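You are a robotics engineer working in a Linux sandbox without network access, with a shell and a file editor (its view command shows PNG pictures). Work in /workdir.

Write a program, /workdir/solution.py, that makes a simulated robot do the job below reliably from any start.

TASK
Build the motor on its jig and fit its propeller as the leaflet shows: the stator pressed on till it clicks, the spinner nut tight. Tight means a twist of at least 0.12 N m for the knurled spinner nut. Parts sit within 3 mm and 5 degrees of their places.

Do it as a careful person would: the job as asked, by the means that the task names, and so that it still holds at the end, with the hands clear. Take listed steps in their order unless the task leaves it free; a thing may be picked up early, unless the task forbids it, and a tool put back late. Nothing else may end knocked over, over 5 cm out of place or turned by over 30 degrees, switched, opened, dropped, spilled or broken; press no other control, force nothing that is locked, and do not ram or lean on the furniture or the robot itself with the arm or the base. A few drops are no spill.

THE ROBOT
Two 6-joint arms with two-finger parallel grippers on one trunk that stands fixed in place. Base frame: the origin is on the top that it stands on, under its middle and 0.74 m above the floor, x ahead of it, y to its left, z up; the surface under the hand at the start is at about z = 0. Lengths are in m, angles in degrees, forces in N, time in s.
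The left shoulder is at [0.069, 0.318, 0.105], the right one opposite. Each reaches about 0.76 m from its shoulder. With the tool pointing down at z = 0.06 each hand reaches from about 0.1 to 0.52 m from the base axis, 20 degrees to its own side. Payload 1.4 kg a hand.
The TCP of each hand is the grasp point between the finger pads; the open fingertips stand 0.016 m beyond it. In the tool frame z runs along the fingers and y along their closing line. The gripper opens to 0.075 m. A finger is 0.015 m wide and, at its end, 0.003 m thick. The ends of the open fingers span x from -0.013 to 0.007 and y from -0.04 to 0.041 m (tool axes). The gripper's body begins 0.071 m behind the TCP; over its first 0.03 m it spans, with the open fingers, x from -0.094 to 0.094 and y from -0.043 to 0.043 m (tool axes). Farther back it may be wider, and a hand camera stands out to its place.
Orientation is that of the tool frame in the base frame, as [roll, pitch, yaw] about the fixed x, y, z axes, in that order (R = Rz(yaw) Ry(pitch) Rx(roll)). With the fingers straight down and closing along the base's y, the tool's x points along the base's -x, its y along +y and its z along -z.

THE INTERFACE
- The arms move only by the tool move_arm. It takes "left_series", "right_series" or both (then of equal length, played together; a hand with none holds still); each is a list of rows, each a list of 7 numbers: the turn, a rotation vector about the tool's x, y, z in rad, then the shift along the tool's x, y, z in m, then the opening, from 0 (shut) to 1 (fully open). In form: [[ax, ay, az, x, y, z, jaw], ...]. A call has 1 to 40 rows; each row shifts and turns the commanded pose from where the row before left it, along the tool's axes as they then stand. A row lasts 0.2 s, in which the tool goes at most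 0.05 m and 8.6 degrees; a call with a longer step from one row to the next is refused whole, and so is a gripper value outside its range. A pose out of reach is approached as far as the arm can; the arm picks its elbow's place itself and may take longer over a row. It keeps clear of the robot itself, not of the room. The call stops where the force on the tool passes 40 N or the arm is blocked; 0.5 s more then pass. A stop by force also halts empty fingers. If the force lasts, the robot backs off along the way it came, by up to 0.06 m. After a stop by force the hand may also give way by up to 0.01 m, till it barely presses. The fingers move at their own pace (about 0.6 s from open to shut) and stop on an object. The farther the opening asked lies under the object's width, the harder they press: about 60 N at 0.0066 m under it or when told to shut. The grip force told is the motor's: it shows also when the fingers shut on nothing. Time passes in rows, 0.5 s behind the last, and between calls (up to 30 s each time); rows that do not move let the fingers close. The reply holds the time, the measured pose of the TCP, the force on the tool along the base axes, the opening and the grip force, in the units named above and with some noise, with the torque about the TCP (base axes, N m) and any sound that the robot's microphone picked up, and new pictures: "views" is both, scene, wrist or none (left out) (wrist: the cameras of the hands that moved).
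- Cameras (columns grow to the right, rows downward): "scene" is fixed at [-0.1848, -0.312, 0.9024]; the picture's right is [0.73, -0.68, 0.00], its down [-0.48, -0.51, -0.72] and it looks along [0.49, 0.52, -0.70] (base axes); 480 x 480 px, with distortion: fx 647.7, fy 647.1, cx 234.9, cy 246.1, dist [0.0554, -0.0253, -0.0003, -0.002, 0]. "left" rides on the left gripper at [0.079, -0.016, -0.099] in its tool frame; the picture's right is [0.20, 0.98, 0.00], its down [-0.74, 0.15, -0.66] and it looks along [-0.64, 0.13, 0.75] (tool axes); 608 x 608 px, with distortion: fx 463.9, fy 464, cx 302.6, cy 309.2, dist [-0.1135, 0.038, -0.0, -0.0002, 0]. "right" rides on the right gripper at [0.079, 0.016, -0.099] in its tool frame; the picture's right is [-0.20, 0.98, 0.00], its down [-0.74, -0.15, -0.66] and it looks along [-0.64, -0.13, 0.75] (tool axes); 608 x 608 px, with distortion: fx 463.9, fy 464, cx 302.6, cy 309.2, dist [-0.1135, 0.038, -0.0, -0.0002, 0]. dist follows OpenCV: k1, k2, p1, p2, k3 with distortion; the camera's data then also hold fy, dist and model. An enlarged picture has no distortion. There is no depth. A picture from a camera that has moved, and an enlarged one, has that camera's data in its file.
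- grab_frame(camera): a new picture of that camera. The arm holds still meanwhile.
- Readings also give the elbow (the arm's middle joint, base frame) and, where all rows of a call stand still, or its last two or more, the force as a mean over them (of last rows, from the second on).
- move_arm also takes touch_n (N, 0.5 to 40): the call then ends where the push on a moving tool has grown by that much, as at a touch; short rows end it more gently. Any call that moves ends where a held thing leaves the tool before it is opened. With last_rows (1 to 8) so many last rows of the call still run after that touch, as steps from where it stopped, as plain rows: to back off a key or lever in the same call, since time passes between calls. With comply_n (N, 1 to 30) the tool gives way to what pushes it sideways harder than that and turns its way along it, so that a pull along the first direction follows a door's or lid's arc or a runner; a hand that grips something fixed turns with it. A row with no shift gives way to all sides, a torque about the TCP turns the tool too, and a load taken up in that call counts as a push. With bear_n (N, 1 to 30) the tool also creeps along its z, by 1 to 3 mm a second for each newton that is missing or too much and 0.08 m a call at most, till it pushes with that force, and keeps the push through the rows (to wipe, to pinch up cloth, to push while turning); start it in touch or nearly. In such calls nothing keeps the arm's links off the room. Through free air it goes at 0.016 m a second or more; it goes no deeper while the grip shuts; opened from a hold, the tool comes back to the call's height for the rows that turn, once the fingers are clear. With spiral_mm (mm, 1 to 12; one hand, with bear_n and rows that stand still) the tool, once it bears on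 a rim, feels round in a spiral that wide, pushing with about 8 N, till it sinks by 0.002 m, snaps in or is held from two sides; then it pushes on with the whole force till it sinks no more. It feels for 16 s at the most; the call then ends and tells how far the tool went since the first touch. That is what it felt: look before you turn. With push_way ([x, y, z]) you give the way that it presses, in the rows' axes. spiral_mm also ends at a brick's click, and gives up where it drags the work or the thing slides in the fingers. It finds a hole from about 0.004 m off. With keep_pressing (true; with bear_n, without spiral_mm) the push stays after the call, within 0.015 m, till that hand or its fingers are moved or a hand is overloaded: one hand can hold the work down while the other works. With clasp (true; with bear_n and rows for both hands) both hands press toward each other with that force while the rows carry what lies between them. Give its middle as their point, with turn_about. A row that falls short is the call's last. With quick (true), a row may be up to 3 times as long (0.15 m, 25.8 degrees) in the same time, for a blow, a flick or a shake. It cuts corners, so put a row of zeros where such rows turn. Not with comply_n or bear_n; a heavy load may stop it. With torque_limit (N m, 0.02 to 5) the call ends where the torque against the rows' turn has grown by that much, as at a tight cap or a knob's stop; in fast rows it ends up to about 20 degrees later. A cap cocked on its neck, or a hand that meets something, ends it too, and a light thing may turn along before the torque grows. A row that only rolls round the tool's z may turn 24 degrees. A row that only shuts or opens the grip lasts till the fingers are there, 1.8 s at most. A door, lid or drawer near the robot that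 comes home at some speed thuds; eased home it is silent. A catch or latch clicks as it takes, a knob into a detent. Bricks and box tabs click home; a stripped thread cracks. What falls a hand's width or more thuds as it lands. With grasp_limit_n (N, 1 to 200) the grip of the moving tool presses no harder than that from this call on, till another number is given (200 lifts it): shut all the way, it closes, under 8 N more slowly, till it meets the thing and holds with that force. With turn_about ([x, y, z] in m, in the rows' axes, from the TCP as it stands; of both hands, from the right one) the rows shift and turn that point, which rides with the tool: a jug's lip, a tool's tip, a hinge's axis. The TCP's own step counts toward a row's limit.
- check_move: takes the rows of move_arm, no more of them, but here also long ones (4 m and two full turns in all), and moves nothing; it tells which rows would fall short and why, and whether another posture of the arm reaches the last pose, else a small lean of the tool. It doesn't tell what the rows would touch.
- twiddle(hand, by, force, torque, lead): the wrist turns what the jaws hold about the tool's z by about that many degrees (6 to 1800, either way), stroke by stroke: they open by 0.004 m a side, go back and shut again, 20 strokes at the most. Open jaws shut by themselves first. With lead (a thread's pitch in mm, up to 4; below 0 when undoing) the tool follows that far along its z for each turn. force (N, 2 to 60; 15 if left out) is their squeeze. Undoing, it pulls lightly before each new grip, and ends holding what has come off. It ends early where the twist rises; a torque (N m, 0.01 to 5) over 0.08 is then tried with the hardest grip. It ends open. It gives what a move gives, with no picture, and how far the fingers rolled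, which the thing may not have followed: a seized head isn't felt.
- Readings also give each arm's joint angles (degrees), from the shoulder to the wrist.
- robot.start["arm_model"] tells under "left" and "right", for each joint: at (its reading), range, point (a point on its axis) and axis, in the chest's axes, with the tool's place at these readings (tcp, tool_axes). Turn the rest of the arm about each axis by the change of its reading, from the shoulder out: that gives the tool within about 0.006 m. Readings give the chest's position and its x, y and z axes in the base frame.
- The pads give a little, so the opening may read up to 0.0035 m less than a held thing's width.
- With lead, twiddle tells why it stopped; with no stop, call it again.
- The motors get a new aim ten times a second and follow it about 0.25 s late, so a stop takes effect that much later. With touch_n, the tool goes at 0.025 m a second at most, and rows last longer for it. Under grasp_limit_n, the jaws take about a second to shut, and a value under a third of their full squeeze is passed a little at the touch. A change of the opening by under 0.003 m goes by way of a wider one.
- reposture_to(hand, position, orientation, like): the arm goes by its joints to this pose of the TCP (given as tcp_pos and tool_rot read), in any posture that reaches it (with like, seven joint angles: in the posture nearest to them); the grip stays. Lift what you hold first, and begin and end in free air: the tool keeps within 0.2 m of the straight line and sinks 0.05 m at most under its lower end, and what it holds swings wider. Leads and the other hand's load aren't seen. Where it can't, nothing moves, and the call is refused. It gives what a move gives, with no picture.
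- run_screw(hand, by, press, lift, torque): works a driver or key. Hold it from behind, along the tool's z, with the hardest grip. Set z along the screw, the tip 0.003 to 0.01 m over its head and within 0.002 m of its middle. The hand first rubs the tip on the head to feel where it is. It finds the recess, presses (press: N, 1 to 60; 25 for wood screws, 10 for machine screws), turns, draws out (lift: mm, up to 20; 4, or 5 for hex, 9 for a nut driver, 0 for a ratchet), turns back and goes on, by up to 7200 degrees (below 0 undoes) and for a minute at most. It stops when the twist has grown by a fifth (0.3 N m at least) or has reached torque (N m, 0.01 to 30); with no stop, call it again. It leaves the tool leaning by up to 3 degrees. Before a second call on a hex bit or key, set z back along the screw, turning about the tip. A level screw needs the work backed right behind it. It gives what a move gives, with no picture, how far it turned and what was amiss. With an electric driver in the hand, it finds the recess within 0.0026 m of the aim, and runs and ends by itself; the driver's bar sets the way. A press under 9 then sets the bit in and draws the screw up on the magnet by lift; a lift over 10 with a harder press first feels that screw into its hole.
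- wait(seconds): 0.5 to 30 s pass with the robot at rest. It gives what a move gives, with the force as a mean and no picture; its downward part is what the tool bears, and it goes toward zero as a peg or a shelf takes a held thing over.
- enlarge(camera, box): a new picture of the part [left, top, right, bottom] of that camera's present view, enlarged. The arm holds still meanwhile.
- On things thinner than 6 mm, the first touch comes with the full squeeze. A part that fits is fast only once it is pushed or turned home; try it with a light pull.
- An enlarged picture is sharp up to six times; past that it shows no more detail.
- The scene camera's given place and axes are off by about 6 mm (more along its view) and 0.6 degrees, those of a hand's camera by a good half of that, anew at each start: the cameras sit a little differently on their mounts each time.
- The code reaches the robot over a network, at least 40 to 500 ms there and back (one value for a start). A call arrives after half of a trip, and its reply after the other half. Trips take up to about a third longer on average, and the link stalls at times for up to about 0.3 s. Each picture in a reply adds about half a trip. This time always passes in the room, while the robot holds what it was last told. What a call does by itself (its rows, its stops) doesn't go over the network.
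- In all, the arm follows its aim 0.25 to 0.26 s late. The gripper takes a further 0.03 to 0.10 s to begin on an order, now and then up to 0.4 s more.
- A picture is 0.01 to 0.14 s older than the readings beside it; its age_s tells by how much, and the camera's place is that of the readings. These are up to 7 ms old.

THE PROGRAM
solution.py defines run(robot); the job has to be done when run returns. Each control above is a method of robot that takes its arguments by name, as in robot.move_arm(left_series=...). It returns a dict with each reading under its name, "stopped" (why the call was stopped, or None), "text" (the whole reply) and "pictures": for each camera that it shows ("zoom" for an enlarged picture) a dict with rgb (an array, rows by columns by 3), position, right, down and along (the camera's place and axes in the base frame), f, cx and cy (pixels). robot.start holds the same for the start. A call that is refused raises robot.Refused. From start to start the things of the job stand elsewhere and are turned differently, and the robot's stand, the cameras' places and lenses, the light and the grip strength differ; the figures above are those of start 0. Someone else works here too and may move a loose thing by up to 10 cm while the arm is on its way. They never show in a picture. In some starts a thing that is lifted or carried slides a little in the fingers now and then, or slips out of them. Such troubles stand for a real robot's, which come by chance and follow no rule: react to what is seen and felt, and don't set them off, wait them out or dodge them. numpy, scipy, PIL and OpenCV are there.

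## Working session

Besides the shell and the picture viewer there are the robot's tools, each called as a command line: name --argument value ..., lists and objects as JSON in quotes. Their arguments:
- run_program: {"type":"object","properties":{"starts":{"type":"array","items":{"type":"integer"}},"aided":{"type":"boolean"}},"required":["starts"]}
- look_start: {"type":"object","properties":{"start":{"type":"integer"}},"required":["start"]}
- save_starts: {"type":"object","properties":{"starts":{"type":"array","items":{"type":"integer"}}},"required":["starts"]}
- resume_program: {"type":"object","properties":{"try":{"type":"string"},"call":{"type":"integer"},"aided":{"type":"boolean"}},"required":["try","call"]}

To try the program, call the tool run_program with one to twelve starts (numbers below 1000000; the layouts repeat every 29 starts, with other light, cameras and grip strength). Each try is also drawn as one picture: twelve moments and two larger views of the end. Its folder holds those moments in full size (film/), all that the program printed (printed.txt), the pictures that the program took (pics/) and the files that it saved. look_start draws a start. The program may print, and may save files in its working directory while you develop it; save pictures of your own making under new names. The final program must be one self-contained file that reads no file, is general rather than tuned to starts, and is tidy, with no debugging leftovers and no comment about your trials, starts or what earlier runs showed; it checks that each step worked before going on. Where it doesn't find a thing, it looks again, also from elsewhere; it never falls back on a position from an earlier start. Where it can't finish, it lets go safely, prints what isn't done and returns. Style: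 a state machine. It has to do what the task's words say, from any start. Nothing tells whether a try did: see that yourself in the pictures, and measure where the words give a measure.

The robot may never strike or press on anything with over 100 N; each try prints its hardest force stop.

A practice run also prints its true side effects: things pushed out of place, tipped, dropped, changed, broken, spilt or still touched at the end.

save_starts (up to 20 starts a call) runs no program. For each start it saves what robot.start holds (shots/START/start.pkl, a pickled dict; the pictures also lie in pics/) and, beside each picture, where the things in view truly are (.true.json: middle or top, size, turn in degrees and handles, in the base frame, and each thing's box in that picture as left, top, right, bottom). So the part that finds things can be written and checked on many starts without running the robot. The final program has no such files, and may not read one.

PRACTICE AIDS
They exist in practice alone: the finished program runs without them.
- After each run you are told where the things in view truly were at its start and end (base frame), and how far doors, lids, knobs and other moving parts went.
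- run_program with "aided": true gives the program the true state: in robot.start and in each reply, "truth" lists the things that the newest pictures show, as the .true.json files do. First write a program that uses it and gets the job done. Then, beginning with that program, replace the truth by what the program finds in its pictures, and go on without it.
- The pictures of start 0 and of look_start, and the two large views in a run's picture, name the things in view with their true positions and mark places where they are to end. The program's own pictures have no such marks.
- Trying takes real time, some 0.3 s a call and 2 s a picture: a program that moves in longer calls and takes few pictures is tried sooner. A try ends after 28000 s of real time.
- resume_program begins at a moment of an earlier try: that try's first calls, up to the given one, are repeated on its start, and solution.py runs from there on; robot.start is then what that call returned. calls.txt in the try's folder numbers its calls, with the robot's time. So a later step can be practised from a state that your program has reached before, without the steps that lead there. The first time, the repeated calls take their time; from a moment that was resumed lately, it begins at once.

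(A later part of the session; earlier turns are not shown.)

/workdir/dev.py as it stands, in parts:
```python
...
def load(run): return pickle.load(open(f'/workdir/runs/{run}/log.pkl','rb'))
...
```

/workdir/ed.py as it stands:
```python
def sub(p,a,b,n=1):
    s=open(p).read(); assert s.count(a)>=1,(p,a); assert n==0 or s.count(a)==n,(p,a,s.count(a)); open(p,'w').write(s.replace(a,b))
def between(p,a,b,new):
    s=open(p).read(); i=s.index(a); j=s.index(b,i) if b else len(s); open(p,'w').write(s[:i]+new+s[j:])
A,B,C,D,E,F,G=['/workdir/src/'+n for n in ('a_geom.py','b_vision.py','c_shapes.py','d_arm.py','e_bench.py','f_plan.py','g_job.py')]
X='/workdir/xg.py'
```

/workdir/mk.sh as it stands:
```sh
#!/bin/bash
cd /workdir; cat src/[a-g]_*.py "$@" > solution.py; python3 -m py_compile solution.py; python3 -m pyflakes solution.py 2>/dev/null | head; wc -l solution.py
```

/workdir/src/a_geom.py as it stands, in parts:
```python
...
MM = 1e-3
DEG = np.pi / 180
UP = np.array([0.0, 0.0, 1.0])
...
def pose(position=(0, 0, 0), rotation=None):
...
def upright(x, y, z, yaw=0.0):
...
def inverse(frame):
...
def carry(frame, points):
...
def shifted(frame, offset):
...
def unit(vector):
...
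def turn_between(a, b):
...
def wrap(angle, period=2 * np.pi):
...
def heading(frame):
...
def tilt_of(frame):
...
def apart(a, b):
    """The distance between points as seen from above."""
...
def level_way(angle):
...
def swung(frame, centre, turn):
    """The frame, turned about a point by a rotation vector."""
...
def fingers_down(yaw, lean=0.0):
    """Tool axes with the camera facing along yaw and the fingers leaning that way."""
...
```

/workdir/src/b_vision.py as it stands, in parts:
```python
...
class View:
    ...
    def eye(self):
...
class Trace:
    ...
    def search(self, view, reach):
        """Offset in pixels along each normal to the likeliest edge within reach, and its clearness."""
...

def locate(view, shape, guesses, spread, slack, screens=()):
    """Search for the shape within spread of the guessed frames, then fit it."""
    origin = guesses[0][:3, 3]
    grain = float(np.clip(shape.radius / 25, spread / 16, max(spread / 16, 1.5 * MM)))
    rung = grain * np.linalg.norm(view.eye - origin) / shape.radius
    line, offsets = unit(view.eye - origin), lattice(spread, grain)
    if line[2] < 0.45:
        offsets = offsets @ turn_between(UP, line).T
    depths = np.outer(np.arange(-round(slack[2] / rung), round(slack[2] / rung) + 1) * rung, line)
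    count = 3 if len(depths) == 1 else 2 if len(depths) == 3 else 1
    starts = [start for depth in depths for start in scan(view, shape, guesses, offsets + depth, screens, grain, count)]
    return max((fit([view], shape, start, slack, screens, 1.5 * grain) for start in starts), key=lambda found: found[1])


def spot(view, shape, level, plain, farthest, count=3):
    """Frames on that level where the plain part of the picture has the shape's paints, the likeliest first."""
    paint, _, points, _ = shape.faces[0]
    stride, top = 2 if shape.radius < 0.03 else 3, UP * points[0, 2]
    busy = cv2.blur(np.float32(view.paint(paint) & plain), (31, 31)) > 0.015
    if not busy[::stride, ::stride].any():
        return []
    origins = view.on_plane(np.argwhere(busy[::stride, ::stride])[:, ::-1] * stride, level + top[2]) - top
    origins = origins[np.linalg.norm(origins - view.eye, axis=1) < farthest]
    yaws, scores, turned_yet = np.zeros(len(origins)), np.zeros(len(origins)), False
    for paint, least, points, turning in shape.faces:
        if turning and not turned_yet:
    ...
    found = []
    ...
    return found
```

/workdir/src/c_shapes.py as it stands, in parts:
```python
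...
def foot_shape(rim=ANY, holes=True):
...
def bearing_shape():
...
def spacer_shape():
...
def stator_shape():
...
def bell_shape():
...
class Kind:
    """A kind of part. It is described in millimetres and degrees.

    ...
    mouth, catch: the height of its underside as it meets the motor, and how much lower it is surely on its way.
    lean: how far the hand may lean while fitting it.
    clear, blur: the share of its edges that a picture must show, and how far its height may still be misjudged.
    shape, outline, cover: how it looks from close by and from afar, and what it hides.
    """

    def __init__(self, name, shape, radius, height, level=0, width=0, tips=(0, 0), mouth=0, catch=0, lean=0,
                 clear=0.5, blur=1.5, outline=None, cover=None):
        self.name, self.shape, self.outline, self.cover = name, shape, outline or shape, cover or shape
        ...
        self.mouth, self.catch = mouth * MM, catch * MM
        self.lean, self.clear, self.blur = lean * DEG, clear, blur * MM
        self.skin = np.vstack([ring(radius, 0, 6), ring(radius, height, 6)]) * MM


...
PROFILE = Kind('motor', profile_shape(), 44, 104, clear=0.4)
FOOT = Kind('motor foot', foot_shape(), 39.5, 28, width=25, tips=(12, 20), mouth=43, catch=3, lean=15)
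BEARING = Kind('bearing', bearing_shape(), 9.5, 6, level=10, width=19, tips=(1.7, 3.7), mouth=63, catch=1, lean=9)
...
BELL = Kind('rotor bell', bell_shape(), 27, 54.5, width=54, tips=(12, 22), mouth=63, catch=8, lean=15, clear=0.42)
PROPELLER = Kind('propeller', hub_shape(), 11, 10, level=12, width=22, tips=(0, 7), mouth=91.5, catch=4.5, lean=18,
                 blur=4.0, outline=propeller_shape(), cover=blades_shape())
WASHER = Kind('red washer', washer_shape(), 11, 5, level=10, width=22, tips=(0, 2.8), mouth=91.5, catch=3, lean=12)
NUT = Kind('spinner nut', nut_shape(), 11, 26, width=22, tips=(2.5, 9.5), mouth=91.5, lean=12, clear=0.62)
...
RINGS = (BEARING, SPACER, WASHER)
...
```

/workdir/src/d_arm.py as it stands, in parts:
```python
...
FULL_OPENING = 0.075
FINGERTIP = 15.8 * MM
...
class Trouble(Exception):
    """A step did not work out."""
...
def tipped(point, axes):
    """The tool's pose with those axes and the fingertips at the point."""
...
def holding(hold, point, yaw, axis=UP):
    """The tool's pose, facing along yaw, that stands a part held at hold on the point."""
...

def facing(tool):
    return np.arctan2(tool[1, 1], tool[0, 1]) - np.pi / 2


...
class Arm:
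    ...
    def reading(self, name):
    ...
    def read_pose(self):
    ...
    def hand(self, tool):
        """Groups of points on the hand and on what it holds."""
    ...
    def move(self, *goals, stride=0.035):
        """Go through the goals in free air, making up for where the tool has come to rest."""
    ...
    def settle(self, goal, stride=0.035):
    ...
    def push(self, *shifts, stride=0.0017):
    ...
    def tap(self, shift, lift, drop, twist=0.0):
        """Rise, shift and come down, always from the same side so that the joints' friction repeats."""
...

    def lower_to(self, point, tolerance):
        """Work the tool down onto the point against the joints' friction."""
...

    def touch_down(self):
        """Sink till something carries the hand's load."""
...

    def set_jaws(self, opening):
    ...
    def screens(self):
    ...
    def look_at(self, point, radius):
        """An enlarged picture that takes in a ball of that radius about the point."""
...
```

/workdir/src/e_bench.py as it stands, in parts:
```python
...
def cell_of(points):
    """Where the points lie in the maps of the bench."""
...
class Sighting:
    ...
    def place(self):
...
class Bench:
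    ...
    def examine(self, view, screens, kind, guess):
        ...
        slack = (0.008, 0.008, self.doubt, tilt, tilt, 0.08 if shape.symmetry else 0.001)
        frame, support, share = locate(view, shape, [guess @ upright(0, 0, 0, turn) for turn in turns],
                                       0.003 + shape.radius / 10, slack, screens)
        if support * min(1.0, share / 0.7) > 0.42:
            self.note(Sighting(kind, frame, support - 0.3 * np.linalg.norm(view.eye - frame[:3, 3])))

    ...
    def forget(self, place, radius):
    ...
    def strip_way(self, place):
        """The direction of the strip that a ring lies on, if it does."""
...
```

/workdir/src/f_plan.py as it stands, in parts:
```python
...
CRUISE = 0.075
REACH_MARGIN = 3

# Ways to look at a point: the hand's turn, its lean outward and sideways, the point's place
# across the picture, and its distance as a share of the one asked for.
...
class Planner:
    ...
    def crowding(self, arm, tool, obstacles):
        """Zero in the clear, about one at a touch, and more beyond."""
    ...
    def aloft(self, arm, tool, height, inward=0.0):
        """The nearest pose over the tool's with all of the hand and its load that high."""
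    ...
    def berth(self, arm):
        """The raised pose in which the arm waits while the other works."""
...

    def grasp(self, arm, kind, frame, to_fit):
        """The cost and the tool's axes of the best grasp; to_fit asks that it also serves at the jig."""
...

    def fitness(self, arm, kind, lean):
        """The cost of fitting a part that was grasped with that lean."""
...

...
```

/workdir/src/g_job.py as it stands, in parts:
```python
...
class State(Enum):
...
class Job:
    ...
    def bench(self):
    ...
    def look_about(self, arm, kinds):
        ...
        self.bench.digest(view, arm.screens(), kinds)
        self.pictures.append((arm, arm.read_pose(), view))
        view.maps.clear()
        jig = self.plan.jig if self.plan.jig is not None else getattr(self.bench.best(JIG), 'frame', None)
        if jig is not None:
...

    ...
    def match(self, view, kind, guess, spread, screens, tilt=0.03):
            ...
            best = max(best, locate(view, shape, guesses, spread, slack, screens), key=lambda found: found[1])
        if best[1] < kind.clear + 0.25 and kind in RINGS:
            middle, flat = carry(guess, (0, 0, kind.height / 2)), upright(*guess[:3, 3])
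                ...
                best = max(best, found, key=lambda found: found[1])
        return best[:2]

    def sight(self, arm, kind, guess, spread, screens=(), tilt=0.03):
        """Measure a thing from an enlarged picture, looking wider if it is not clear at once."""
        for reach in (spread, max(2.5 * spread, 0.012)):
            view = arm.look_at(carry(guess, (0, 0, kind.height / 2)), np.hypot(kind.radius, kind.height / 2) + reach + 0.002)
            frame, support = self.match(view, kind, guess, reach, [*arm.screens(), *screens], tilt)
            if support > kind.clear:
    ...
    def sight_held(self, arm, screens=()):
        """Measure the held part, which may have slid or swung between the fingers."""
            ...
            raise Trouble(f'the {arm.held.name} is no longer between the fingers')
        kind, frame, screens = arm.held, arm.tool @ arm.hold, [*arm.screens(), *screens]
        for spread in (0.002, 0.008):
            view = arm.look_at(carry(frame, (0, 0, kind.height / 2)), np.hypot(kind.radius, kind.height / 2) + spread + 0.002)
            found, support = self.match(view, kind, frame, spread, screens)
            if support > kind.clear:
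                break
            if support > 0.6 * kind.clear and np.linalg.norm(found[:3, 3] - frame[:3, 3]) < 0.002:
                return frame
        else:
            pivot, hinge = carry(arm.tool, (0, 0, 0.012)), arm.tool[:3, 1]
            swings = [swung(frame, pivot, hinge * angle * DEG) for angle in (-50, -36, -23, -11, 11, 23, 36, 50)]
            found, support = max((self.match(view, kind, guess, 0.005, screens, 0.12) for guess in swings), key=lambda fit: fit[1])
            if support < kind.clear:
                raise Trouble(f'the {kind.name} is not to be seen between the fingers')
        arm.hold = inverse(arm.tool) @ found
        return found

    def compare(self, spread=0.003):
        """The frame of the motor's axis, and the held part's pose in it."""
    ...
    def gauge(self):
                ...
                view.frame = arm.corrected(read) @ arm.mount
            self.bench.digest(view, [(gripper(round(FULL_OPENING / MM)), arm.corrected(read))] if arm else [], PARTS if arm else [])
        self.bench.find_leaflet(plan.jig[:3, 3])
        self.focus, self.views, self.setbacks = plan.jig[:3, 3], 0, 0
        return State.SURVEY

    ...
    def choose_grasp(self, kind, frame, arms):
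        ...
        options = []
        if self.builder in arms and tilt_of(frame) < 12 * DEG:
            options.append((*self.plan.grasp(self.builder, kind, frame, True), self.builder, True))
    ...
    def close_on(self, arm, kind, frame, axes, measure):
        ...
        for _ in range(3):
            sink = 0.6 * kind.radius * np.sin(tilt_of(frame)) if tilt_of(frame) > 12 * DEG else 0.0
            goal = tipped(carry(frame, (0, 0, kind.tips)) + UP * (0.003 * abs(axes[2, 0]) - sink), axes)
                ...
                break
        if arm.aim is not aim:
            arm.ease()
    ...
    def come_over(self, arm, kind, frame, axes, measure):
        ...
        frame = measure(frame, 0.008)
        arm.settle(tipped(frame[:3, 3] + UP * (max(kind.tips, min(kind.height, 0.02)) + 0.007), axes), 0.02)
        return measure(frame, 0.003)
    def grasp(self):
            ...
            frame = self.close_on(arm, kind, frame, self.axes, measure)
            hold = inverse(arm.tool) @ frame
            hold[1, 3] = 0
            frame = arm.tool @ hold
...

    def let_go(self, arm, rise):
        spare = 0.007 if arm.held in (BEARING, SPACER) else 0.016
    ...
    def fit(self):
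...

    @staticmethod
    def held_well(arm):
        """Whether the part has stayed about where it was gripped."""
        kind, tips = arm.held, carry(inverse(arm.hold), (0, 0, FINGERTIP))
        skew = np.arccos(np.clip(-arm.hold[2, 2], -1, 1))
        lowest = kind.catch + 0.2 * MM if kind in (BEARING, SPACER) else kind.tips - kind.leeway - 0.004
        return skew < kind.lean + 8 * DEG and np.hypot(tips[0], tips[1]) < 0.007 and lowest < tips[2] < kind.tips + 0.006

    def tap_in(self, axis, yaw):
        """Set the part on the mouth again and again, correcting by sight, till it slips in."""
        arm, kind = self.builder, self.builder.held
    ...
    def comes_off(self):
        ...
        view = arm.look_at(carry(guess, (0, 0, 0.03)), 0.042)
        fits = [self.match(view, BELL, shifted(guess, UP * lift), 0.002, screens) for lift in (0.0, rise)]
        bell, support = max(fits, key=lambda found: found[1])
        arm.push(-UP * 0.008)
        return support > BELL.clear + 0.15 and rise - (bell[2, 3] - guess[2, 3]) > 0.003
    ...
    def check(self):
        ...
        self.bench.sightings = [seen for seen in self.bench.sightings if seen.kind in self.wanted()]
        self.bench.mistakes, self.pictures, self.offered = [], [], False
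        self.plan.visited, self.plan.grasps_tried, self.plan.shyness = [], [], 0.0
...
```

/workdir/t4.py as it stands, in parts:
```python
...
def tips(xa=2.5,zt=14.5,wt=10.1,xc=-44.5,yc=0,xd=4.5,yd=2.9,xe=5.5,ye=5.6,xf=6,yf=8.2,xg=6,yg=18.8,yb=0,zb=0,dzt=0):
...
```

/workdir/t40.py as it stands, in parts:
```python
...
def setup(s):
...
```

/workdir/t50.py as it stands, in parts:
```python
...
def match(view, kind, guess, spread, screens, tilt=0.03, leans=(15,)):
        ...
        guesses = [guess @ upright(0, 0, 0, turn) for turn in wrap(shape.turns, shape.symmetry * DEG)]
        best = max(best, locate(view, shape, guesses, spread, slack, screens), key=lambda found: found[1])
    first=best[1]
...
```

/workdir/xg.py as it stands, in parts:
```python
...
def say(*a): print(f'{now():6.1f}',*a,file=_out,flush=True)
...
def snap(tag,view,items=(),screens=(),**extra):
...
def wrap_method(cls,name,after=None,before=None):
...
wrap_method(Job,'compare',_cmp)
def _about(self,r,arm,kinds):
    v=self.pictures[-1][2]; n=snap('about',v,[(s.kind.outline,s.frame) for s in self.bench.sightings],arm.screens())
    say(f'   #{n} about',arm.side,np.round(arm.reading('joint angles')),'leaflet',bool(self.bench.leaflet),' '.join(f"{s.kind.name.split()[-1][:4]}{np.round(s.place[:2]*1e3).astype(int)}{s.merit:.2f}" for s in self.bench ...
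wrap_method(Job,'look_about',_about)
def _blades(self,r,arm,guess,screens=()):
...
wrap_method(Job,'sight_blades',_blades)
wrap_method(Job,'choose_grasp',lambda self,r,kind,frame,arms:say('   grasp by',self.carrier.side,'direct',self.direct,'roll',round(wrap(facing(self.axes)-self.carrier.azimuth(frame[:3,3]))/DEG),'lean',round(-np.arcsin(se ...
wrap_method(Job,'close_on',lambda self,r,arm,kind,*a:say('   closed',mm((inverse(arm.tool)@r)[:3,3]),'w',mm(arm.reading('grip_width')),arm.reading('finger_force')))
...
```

View /tmp/m.png

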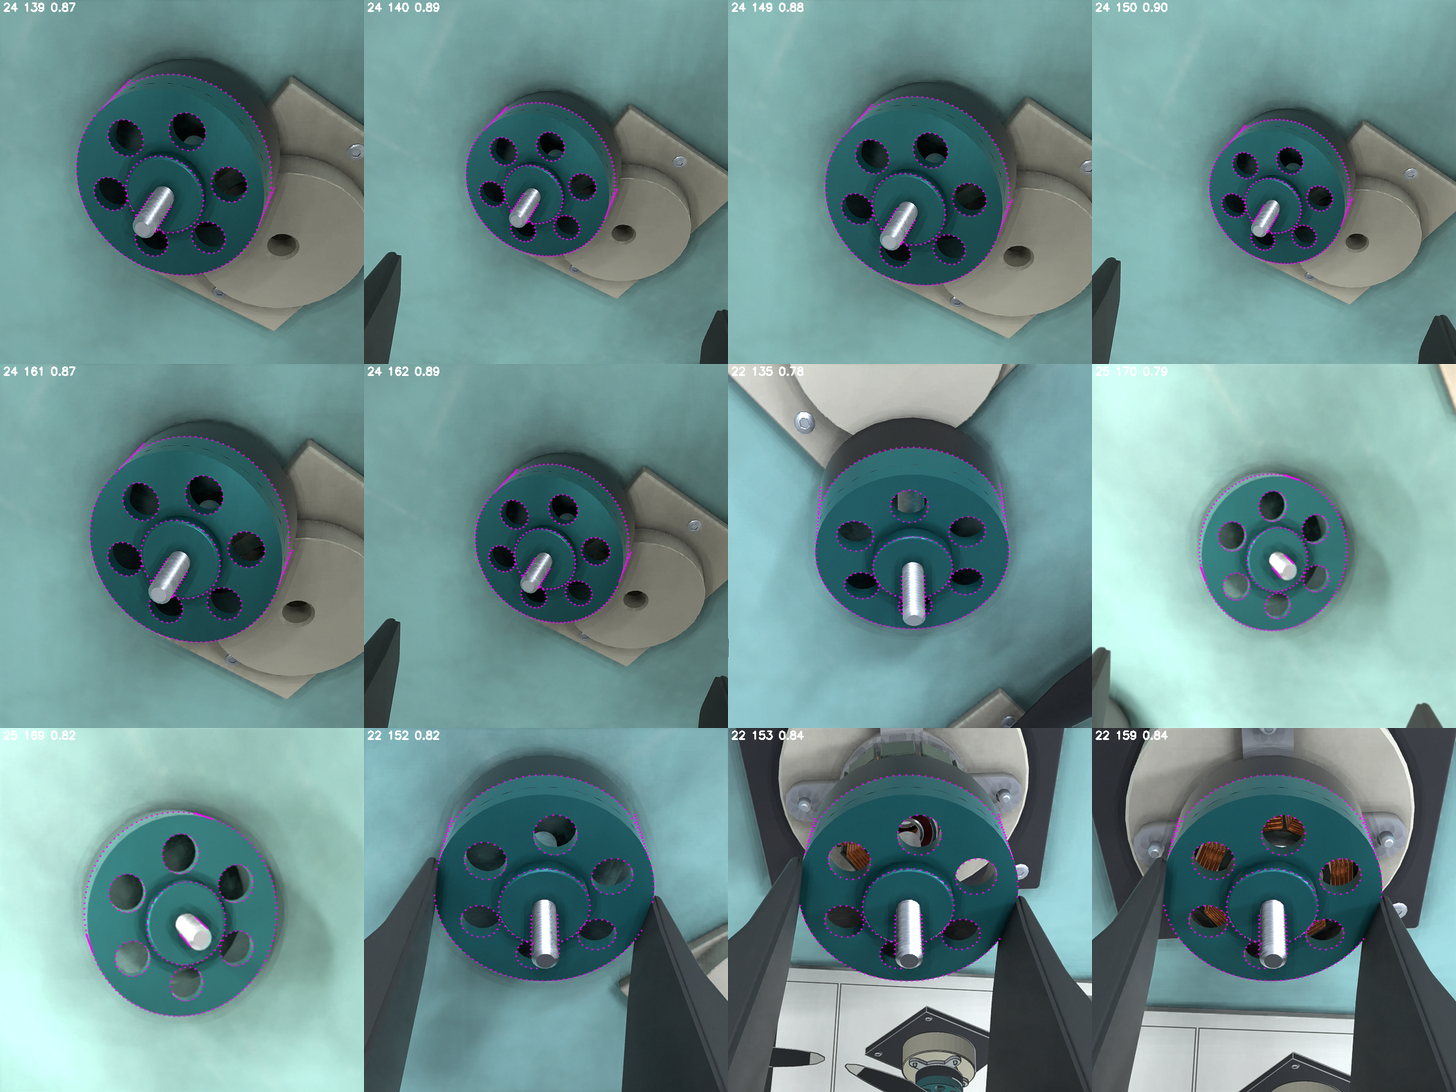

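```bash
cd /workdir && python3 - <<'E'
exec(open('ed.py').read())
# vision
sub(B,'''def spot(view, shape''','''def locate_leaning(view, shape, guess, pivot, lean, spread, slack, screens=()):
    """Search for a shape that leans that far to any side, about a pivot that high on its axis."""
    middle = carry(guess, (0, 0, pivot))
    flat = upright(*middle - UP * pivot, heading(guess))
    guesses = [swung(flat, middle, level_way(way * DEG) * lean) for way in range(0, 360, 30)]
    return locate(view, shape, guesses, spread, (*slack[:3], 0.2, 0.2, slack[5]), screens)


def spot(view, shape''')
# kinds
sub(C,'''    lean: how far the hand may lean while fitting it.
''','''    lean: how far the hand may lean while fitting it.
    tilts: about how far it may itself lean when it lies against something.
''')
sub(C,'''                 clear=0.5, blur=1.5, outline=None, cover=None):''','''                 tilts=(), clear=0.5, blur=1.5, outline=None, cover=None):''')
sub(C,'''        self.lean, self.clear, self.blur = lean * DEG, clear, blur * MM''','''        self.lean, self.tilts, self.clear, self.blur = lean * DEG, np.array(tilts) * DEG, clear, blur * MM''')
between(C,"FOOT = Kind(","PROPELLER = Kind(",'''FOOT = Kind('motor foot', foot_shape(), 39.5, 28, width=25, tips=(12, 20), mouth=43, catch=3, lean=15, tilts=[12])
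BEARING = Kind('bearing', bearing_shape(), 9.5, 6, level=10, width=19, tips=(1.7, 3.7), mouth=63, catch=1, lean=9,
               tilts=[16, 32, 46])
SPACER = Kind('brass spacer', spacer_shape(), 9.5, 8, level=10, width=19, tips=(2.2, 5.6), mouth=63, catch=1.3, lean=9,
              tilts=[16, 32, 46])
STATOR = Kind('stator', stator_shape(), 23, 14, width=45, tips=(0, 7), mouth=62.5, catch=1.5, lean=12, tilts=[12])
BELL = Kind('rotor bell', bell_shape(), 27, 54.5, width=54, tips=(12, 22), mouth=63, catch=8, lean=15, tilts=[15],
            clear=0.42)
''')
sub(C,'''mouth=91.5, catch=3, lean=12)''','''mouth=91.5, catch=3, lean=12,
              tilts=[16, 32, 46])''')
# bench
sub(E,'''        frame, support, share = locate(view, shape, [guess @ upright(0, 0, 0, turn) for turn in turns],
                                       0.003 + shape.radius / 10, slack, screens)
        if support''','''        spread = 0.003 + shape.radius / 10
        frame, support, share = locate(view, shape, [guess @ upright(0, 0, 0, turn) for turn in turns], spread, slack, screens)
        for lean in kind.tilts if support < 0.55 else ():
            start = upright(*guess[:3, 3], heading(frame))
            found = locate_leaning(view, shape, start, kind.height / 2, lean, spread + 0.002, slack, screens)
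            if found[1] - 0.1 > support:
                frame, support, share = found[0], found[1] - 0.1, found[2]
        if support''')
# arm
between(D,"    def lower_to(","    def touch_down",'''    def lower_to(self, point, tolerance, normal):
        """Work the tool down onto the point against the joints' friction; the tolerance counts along the normal."""
        for _ in range(8):
            miss = point - self.tool[:3, 3]
            aside, rise = np.hypot(miss[0], miss[1]) > 0.002, miss @ normal / normal[2]
            if not aside and abs(rise) < tolerance:
                break
            if aside or rise > 0:
                self.tap(miss, 0.009, 0.0085 - miss[2])
            else:
                self.push(UP * rise * (0.7 if rise < -0.002 else 1.0), stride=0.002)

    def lift(self):
        """Raise what has been gripped; gives whether it came along."""
        clear = self.tool[2, 3] + 0.005
        self.move(shifted(self.tool, UP * 0.018), stride=0.005)
        if self.tool[2, 3] < clear:
            self.push(UP * 0.007, stride=0.005)
        return self.tool[2, 3] > clear

''')
sub(D,'''def facing(tool):''','''def pinched(kind, hold):
    """Where a part sits once the pads have centred it and set it square between them."""
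    middle, axis = carry(hold, (0, 0, kind.tips + 0.003)), hold[:3, 2]
    turn = turn_between(axis, unit(axis * (1, 0, 1)))
    return pose(middle * (1, 0, 1), turn) @ shifted(hold, -middle)


def skew_of(hold):
    """The angle between the fingers and the axis of a part at that pose in the tool's frame."""
    return np.arccos(np.clip(-hold[2, 2], -1, 1))


def facing(tool):''')
# plan
sub(F,'''REACH_MARGIN = 3
''','''REACH_MARGIN = 3
LEANING = 8 * DEG
''')
between(F,"    def grasp(self, arm, kind, frame, to_fit):","    def fitness(",'''    def grasp_way(self, kind, frame):
        """The direction, if any, across which the fingers have to close on a part."""
        if kind is PROPELLER:
            return heading(frame) + np.pi / 2
        if kind in RINGS and tilt_of(frame) > LEANING:
            return np.arctan2(frame[1, 2], frame[0, 2])
        return self.bench.strip_way(frame[:3, 3]) if kind in RINGS else None

    def grasp(self, arm, kind, frame, to_fit):
        """The cost and the tool's axes of the best grasp; to_fit asks that it also serves at the jig.

        The hand's lean is counted from the part's own axis if the part leans.
        """
        point, along = carry(frame, (0, 0, kind.tips)), self.grasp_way(kind, frame)
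        azimuth, obstacles = arm.azimuth(point), self.obstacles(arm, spare=point)
        slope = turn_between(UP, frame[:3, 2]) if tilt_of(frame) > LEANING else np.eye(3)
        yaws = azimuth + np.arange(-110, 111, 10) * DEG
        if along is not None:
            yaws = along + np.add.outer((0, np.pi), np.array([-15, -8, 0, 8, 15]) * DEG).ravel()
        tried = [yaw for other, place, yaw in self.grasps_tried if other is arm and apart(place, point) < 0.015]
        best = (np.inf, None)
        for lean in sorted(np.arange(-36, 37, 3) * DEG, key=abs):
            base = 2 * abs(lean) + (self.fitness(arm, kind, lean) if to_fit else 0.0)
            for yaw in yaws:
                tool = tipped(point, slope @ fingers_down(yaw, lean))
                cost = base + (0.1 * abs(wrap(yaw - azimuth)) if along is None else abs(wrap(yaw - along, np.pi)))
                cost += 3 * abs(tool[2, 1]) + sum(0.7 + 1.5 * np.exp(-(wrap(yaw - old) / (25 * DEG)) ** 2) for old in tried)
                slack = min(arm.slack(tool), arm.slack(shifted(tool, UP * 0.022))) if cost < best[0] else 0
                if slack > REACH_MARGIN:
                    cost += self.squeeze(arm, kind, tool, obstacles) + 1 / slack
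                    best = min(best, (cost, tool[:3, :3]), key=lambda option: option[0])
        return best

    def squeeze(self, arm, kind, tool, obstacles):
        """The cost of the room that the hand lacks there, with its fingers shut on the part or open round it."""
        opening, costs = arm.opening, []
        for arm.opening in (kind.width, min(kind.width + 0.02, FULL_OPENING)):
            tips, *rest = arm.hand(tool)
            low = max(1 - np.vstack(rest)[:, 2].min() / 0.014, 0)
            cluttered = 1 - self.bench.bare[cell_of(tips)].mean()
            costs.append(5 * (self.crowding(arm, tool, obstacles) + low ** 2) + 0.5 * cluttered * len(costs))
        arm.opening = opening
        return max(costs)

''')
# job
sub(G,'''        self.pictures.append((arm, arm.read_pose(), view))
        view.maps.clear()
''','''        if self.pictures:
            self.pictures.append((arm, arm.read_pose(), view))
            view.maps.clear()
''')
sub(G,'''        self.focus, self.views, self.setbacks = plan.jig[:3, 3], 0, 0
''','''        self.focus, self.views, self.setbacks, self.pictures = plan.jig[:3, 3], 0, 0, []
''')
sub(G,'''PARTS if arm else [])
''','''PARTS if arm else [])
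            view.maps.clear()
''')
sub(G,"self.bench.mistakes, self.pictures, self.offered = [], [], False","self.bench.mistakes, self.offered = [], False")
between(G,"        if best[1] < kind.clear + 0.25 and kind in RINGS:","        return best[:2]",'''        start = swung(guess, guess[:3, 3], UP * (heading(best[0]) - heading(guess)))
        for lean in kind.tilts if best[1] < kind.clear + 0.25 else ():
            found = locate_leaning(view, shape, start, kind.height / 2, lean, spread, slack, screens)
            best = max(best, found, key=lambda found: found[1])
''')
between(G,"        kind, frame, screens = arm.held, arm.tool @ arm.hold","    def compare(",'''        kind, frame, screens = arm.held, arm.tool @ arm.hold, [*arm.screens(), *screens]
        pivot, hinge, faint = carry(arm.tool, (0, 0, 0.012)), arm.tool[:3, 1], False
        swings = [swung(frame, pivot, hinge * angle * DEG) for angle in (-50, -36, -23, -11, 11, 23, 36, 50)]
        for guesses, spread, tilt in (([frame], 0.002, 0.03), ([frame], 0.008, 0.03), (swings, 0.005, 0.12)):
            view = self.close_view(arm, kind, frame, spread if len(guesses) == 1 else 0.01)
            found, support = clearest(self.match(view, kind, guess, spread, screens, tilt) for guess in guesses)
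            if support > kind.clear + 0.12 * faint:
                arm.hold = inverse(arm.tool) @ found
                return found
            faint |= support > 0.6 * kind.clear and np.linalg.norm(found[:3, 3] - frame[:3, 3]) < 0.002
        if not faint:
            raise Trouble(f'the {kind.name} is not to be seen between the fingers')
        return frame

''')
sub(G,'''    def sight(self, arm, kind, guess''','''    @staticmethod
    def close_view(arm, kind, guess, spread):
        return arm.look_at(carry(guess, (0, 0, kind.height / 2)), np.hypot(kind.radius, kind.height / 2) + spread + 0.002)

    def sight(self, arm, kind, guess''')
sub(G,'''            view = arm.look_at(carry(guess, (0, 0, kind.height / 2)), np.hypot(kind.radius, kind.height / 2) + reach + 0.002)
''','''            view = self.close_view(arm, kind, guess, reach)
''')
sub(B,'''def locate(view, shape, guesses''','''def clearest(fits):
    return max(fits, key=lambda found: found[1])


def locate(view, shape, guesses''')
sub(B,"    return max((fit([view], shape, start, slack, screens, 1.5 * grain) for start in starts), key=lambda found: found[1])","    return clearest(fit([view], shape, start, slack, screens, 1.5 * grain) for start in starts)")
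sub(G,"best = max(best, locate(view, shape, guesses, spread, slack, screens), key=lambda found: found[1])","best = clearest([best, locate(view, shape, guesses, spread, slack, screens)])")
sub(G,'''            found = locate_leaning(view, shape, start, kind.height / 2, lean, spread, slack, screens)
            best = max(best, found, key=lambda found: found[1])
''','''            best = clearest([best, locate_leaning(view, shape, start, kind.height / 2, lean, spread, slack, screens)])
''')
sub(G,'''        fits = [self.match(view, BELL, shifted(guess, UP * lift), 0.002, screens) for lift in (0.0, rise)]
        bell, support = max(fits, key=lambda found: found[1])
''','''        bell, support = clearest(self.match(view, BELL, shifted(guess, UP * lift), 0.002, screens) for lift in (0.0, rise))
''')
sub(G,"        if self.builder in arms and tilt_of(frame) < 12 * DEG:","        if self.builder in arms:")
between(G,"            sink = 0.6 * kind.radius","        if arm.aim is not aim:",'''            skew = skew_of(inverse(pose(rotation=axes)) @ frame)
            sink = 0.6 * kind.radius * np.sin(skew) if kind in RINGS and tilt_of(frame) > LEANING else 0.0
            goal = tipped(carry(frame, (0, 0, kind.tips + 0.003 * np.sin(skew))) - UP * sink, axes)
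            if arm.tool[2, 3] > goal[2, 3] + 0.004:
                arm.move(shifted(goal, UP * 0.002), stride=0.008)
            arm.lower_to(goal[:3, 3], 0.3 * kind.leeway + 0.3 * MM, frame[:3, 2])
            before, frame = frame, measure(frame, 0.003, tilt=0.02)
            miss = arm.tool[:3, 3] - goal[:3, 3] + before[:3, 3] - frame[:3, 3]
            if np.hypot(miss[0], miss[1]) < 0.003 and abs(miss @ frame[:3, 2]) < 0.6 * kind.leeway + 0.3 * MM:
                break
''')
sub(G,"        arm.settle(tipped(frame[:3, 3] + UP * (max(kind.tips, min(kind.height, 0.02)) + 0.007), axes), 0.02)","        arm.settle(tipped(carry(frame, (0, 0, kind.tips)) + UP * (min(kind.height, 0.02) - kind.tips + 0.007), axes), 0.02)")
between(G,"            hold = inverse(arm.tool) @ frame\n            hold[1, 3] = 0","    def let_go(",'''            hold = pinched(kind, inverse(arm.tool) @ frame)
            frame = arm.tool @ hold
            if last or tilt_of(frame) > LEANING or abs(carry(inverse(hold), (0, 0, FINGERTIP))[2] - kind.tips) < kind.leeway:
                break
            arm.set_jaws(kind.width + 0.02)
        arm.held, arm.hold = kind, hold
        if not arm.lift():
            arm.held = None
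            raise Trouble(f'the {kind.name} does not come free')
        self.bench.forget(frame[:3, 3], 0.02)
        frame = self.sight_held(arm)
        if tilt_of(frame) > LEANING:
            arm.move(self.plan.aloft(arm, holding(arm.hold, frame[:3, 3] + UP * 0.02, facing(arm.tool)), 0.0), stride=0.01)
        self.plan.grasps_tried.pop()
        self.views = 0
        return State.FIT if self.direct and self.held_well(arm) else State.RELAY

''')
between(G,"        skew = np.arccos(np.clip(-arm.hold","    def tap_in(",'''        lowest = kind.catch + 0.2 * MM if kind in (BEARING, SPACER) else kind.tips - kind.leeway - 0.004
        highest = kind.tips + max(0.006, 2 * kind.leeway)
        return skew_of(arm.hold) < kind.lean + 8 * DEG and np.hypot(*tips[:2]) < 0.007 and lowest < tips[2] < highest

''')
# dev wrappers
between(X,"def _about(","wrap_method(Job,'look_about'",'''_last=[None]
wrap_method(Arm,'look',lambda self,r:_last.__setitem__(0,r))
def _about(self,r,arm,kinds):
    v=_last[0]; n=snap('about',v,[(s.kind.outline,s.frame) for s in self.bench.sightings],arm.screens())
    say(f'   #{n} about',arm.side,np.round(arm.reading('joint angles')),'leaflet',bool(self.bench.leaflet),' '.join(f"{s.kind.name.split()[-1][:4]}{np.round(s.place[:2]*1e3).astype(int)}{s.merit:.2f}/{tilt_of(s.frame)/DEG:.0f}" for s in self.bench.sightings if s.merit>.35))
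''')
sub(X,"'lean',round(-np.arcsin(self.axes[2,0])/DEG),","'lean',round(-np.arcsin(self.axes[2,0])/DEG),'skew',round(skew_of(inverse(pose(rotation=self.axes))@frame)/DEG),'slope',round(np.arcsin(self.axes[2,1])/DEG),")
E
./mk.sh xg.py; cat t32.py | head -40
```

```text
2530 solution.py
exec(open('dv.py').read())
import re
class FakeArm(Arm):
    def __init__(s,side):
        s.side,s.outward=side,1 if side=='left' else -1; s.base=np.array([0.06,0.3*s.outward,0.105]); s.opening=FULL_OPENING; s.offsets=np.zeros(6)
        s.mount=pose((0.079,-0.016*s.outward,-0.099),Rotation.from_matrix(np.array([[0.2*s.outward,0.98,0],[-0.74,0.15*s.outward,-0.66],[-0.64,0.13*s.outward,0.75]]).T).as_matrix())
        s.held=s.hold=None; s.parked=True; s._tool=s.raised(20*DEG*s.outward)
        s.lens=View(dict(rgb=np.zeros((608,608,3),np.uint8),f=464,cx=303,cy=309,dist=[-.1135,.038,0,0,0]),s.mount)
    tool=property(lambda s:s._tool)
if __name__=='__main__':
    R=FakeArm('right'); R.opening=0.034
    for r in pickle.load(open('runs/025_start5/mast.pkl','rb')):
        m=re.search(r'\(row (\d+): the arm would meet the robot',r['text'])
        def gaps(p):
            sh,el,gr=R.limbs(p); return [round(MAST.gap(g).min()*1e3) for g in R.hand(p)+gr]
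        if m:
            k=int(m.group(1))-1; print('hit',mm(r['poses'][k][:3,3]),gaps(r['poses'][k]),'last ok',gaps(r['poses'][k-1]))
        elif 'every' in r['text']: print('ok',mm(r['poses'][-1][:3,3]),gaps(r['poses'][-1]), np.min([gaps(p) for p in r['poses']],axis=0))
```

```bash
cd /workdir && python3 - <<'E'
exec(open('ed.py').read())
between(F,"    def squeeze(","    def fitness(",'''    def squeeze(self, arm, kind, tool, obstacles):
        """The cost of the room that the hand lacks there, with its fingers shut on the part or open round it."""
        before, crowding = arm.opening, []
        for opening in (kind.width, min(kind.width + 0.02, FULL_OPENING)):
            arm.opening = opening
            crowding.append(self.crowding(arm, tool, obstacles))
        tips, *rest = arm.hand(tool)
        arm.opening = before
        low = max(1 - np.vstack(rest)[:, 2].min() / 0.014, 0)
        return 5 * (max(crowding) + low ** 2) + 0.5 * (1 - self.bench.bare[cell_of(tips)].mean())

''')
import re,glob,collections
clear=collections.defaultdict(lambda:.5,{'rotor bell':.42,'spinner nut':.62})
cnt=collections.Counter()
for f in sorted(glob.glob('/workdir/runs/03[2345]_*/out.txt')):
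    L=[l for l in open(f) if 'route' not in l and 'reply' not in l]
    for i,l in enumerate(L):
        m=re.search(r'REL (.*?) \[',l)
        if m:
            j=i-1
            while j>0 and not re.search(r'#\d+ '+m.group(1),L[j]): j-=1
            s=float(re.search(r'sup ([0-9.]+)',L[j]).group(1))
            cnt[m.group(1),s<=clear[m.group(1)]]+=1
print(sorted(cnt.items()))
E
cat > t51.py <<'E'
exec(open("t32.py").read().rsplit("if __name__",1)[0])
def things(s):
    T={}
    for f in glob.glob(f'shots/{s}/pics/*.true.json'):
        for t in json.load(open(f)): T[t['name']+str(np.round(t['centre'][1]*30))]=t
    return list(T.values())
exec(open('t40.py').read().split('\n',2)[2].split("if __name__")[0])
NAMES={'ball bearing':BEARING,'brass spacer':SPACER,'red washer':WASHER,'rotor bell':BELL,'motor foot':FOOT,'copper wound stator':STATOR}
for s in (5,10,17,19,22,23,24,25,26,27,28):
    plan,B,H=setup(s)
    for a in plan.arms: a._tool=plan.berth(a)
    parts=[t for t in plan.T if t['name'] in NAMES]
    plan.bench.sightings=[Sighting(NAMES[t['name']],upright(*t['centre'][:2],t['centre'][2]-NAMES[t['name']].height/2),1) for t in parts]
    plan.motor=[(FOOT,upright(0,0,.035))]
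    for t in parts:
        if t['tilt']>8:
            k=NAMES[t['name']]; c=np.array(t['centre'])
            for way in ((90,-90,0,180) if k in RINGS else (0,90,180,270)):
                fr=swung(upright(*c-UP*k.height/2),c,np.cross(UP,level_way(way*DEG))*t['tilt']*DEG); t0=time.time()
                out=[]
                for arm,fit_ in ((B,True),(B,False),(H,False)):
                    cost,axes=plan.grasp(arm,k,fr,fit_)
                    out.append('-' if axes is None else f"{cost:.2f} lean {-np.arcsin(axes[2,0])/DEG:.0f} skew {skew_of(inverse(pose(rotation=axes))@fr)/DEG:.0f} slope {np.arcsin(axes[2,1])/DEG:.0f} roll {wrap(facing(axes)-arm.azimuth(c))/DEG:.0f}")
                print(s,k.name[-6:],t['tilt'],way,B.side,' | '.join(out),f'{time.time()-t0:.1f}s')
E
python3 t51.py
```

```text
[(('bearing', False), 176), (('brass spacer', False), 99), (('motor foot', False), 123), (('motor foot', True), 7), (('propeller', False), 116), (('red washer', False), 107), (('rotor bell', False), 103), (('rotor bell', True), 7), (('spinner nut', False), 119), (('spinner nut', True), 1), (('stator', False), 173)]Traceback (most recent call last):
  File "/workdir/t51.py", line 10, in <module>
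    plan,B,H=setup(s)
             ~~~~~^^^
  File "<string>", line 2, in setup
  File "/workdir/t51.py", line 5, in things
    for t in json.load(open(f)): T[t['name']+str(np.round(t['centre'][1]*30))]=t
                                   ~^^^^^^^^
TypeError: string indices must be integers, not 'str'
```

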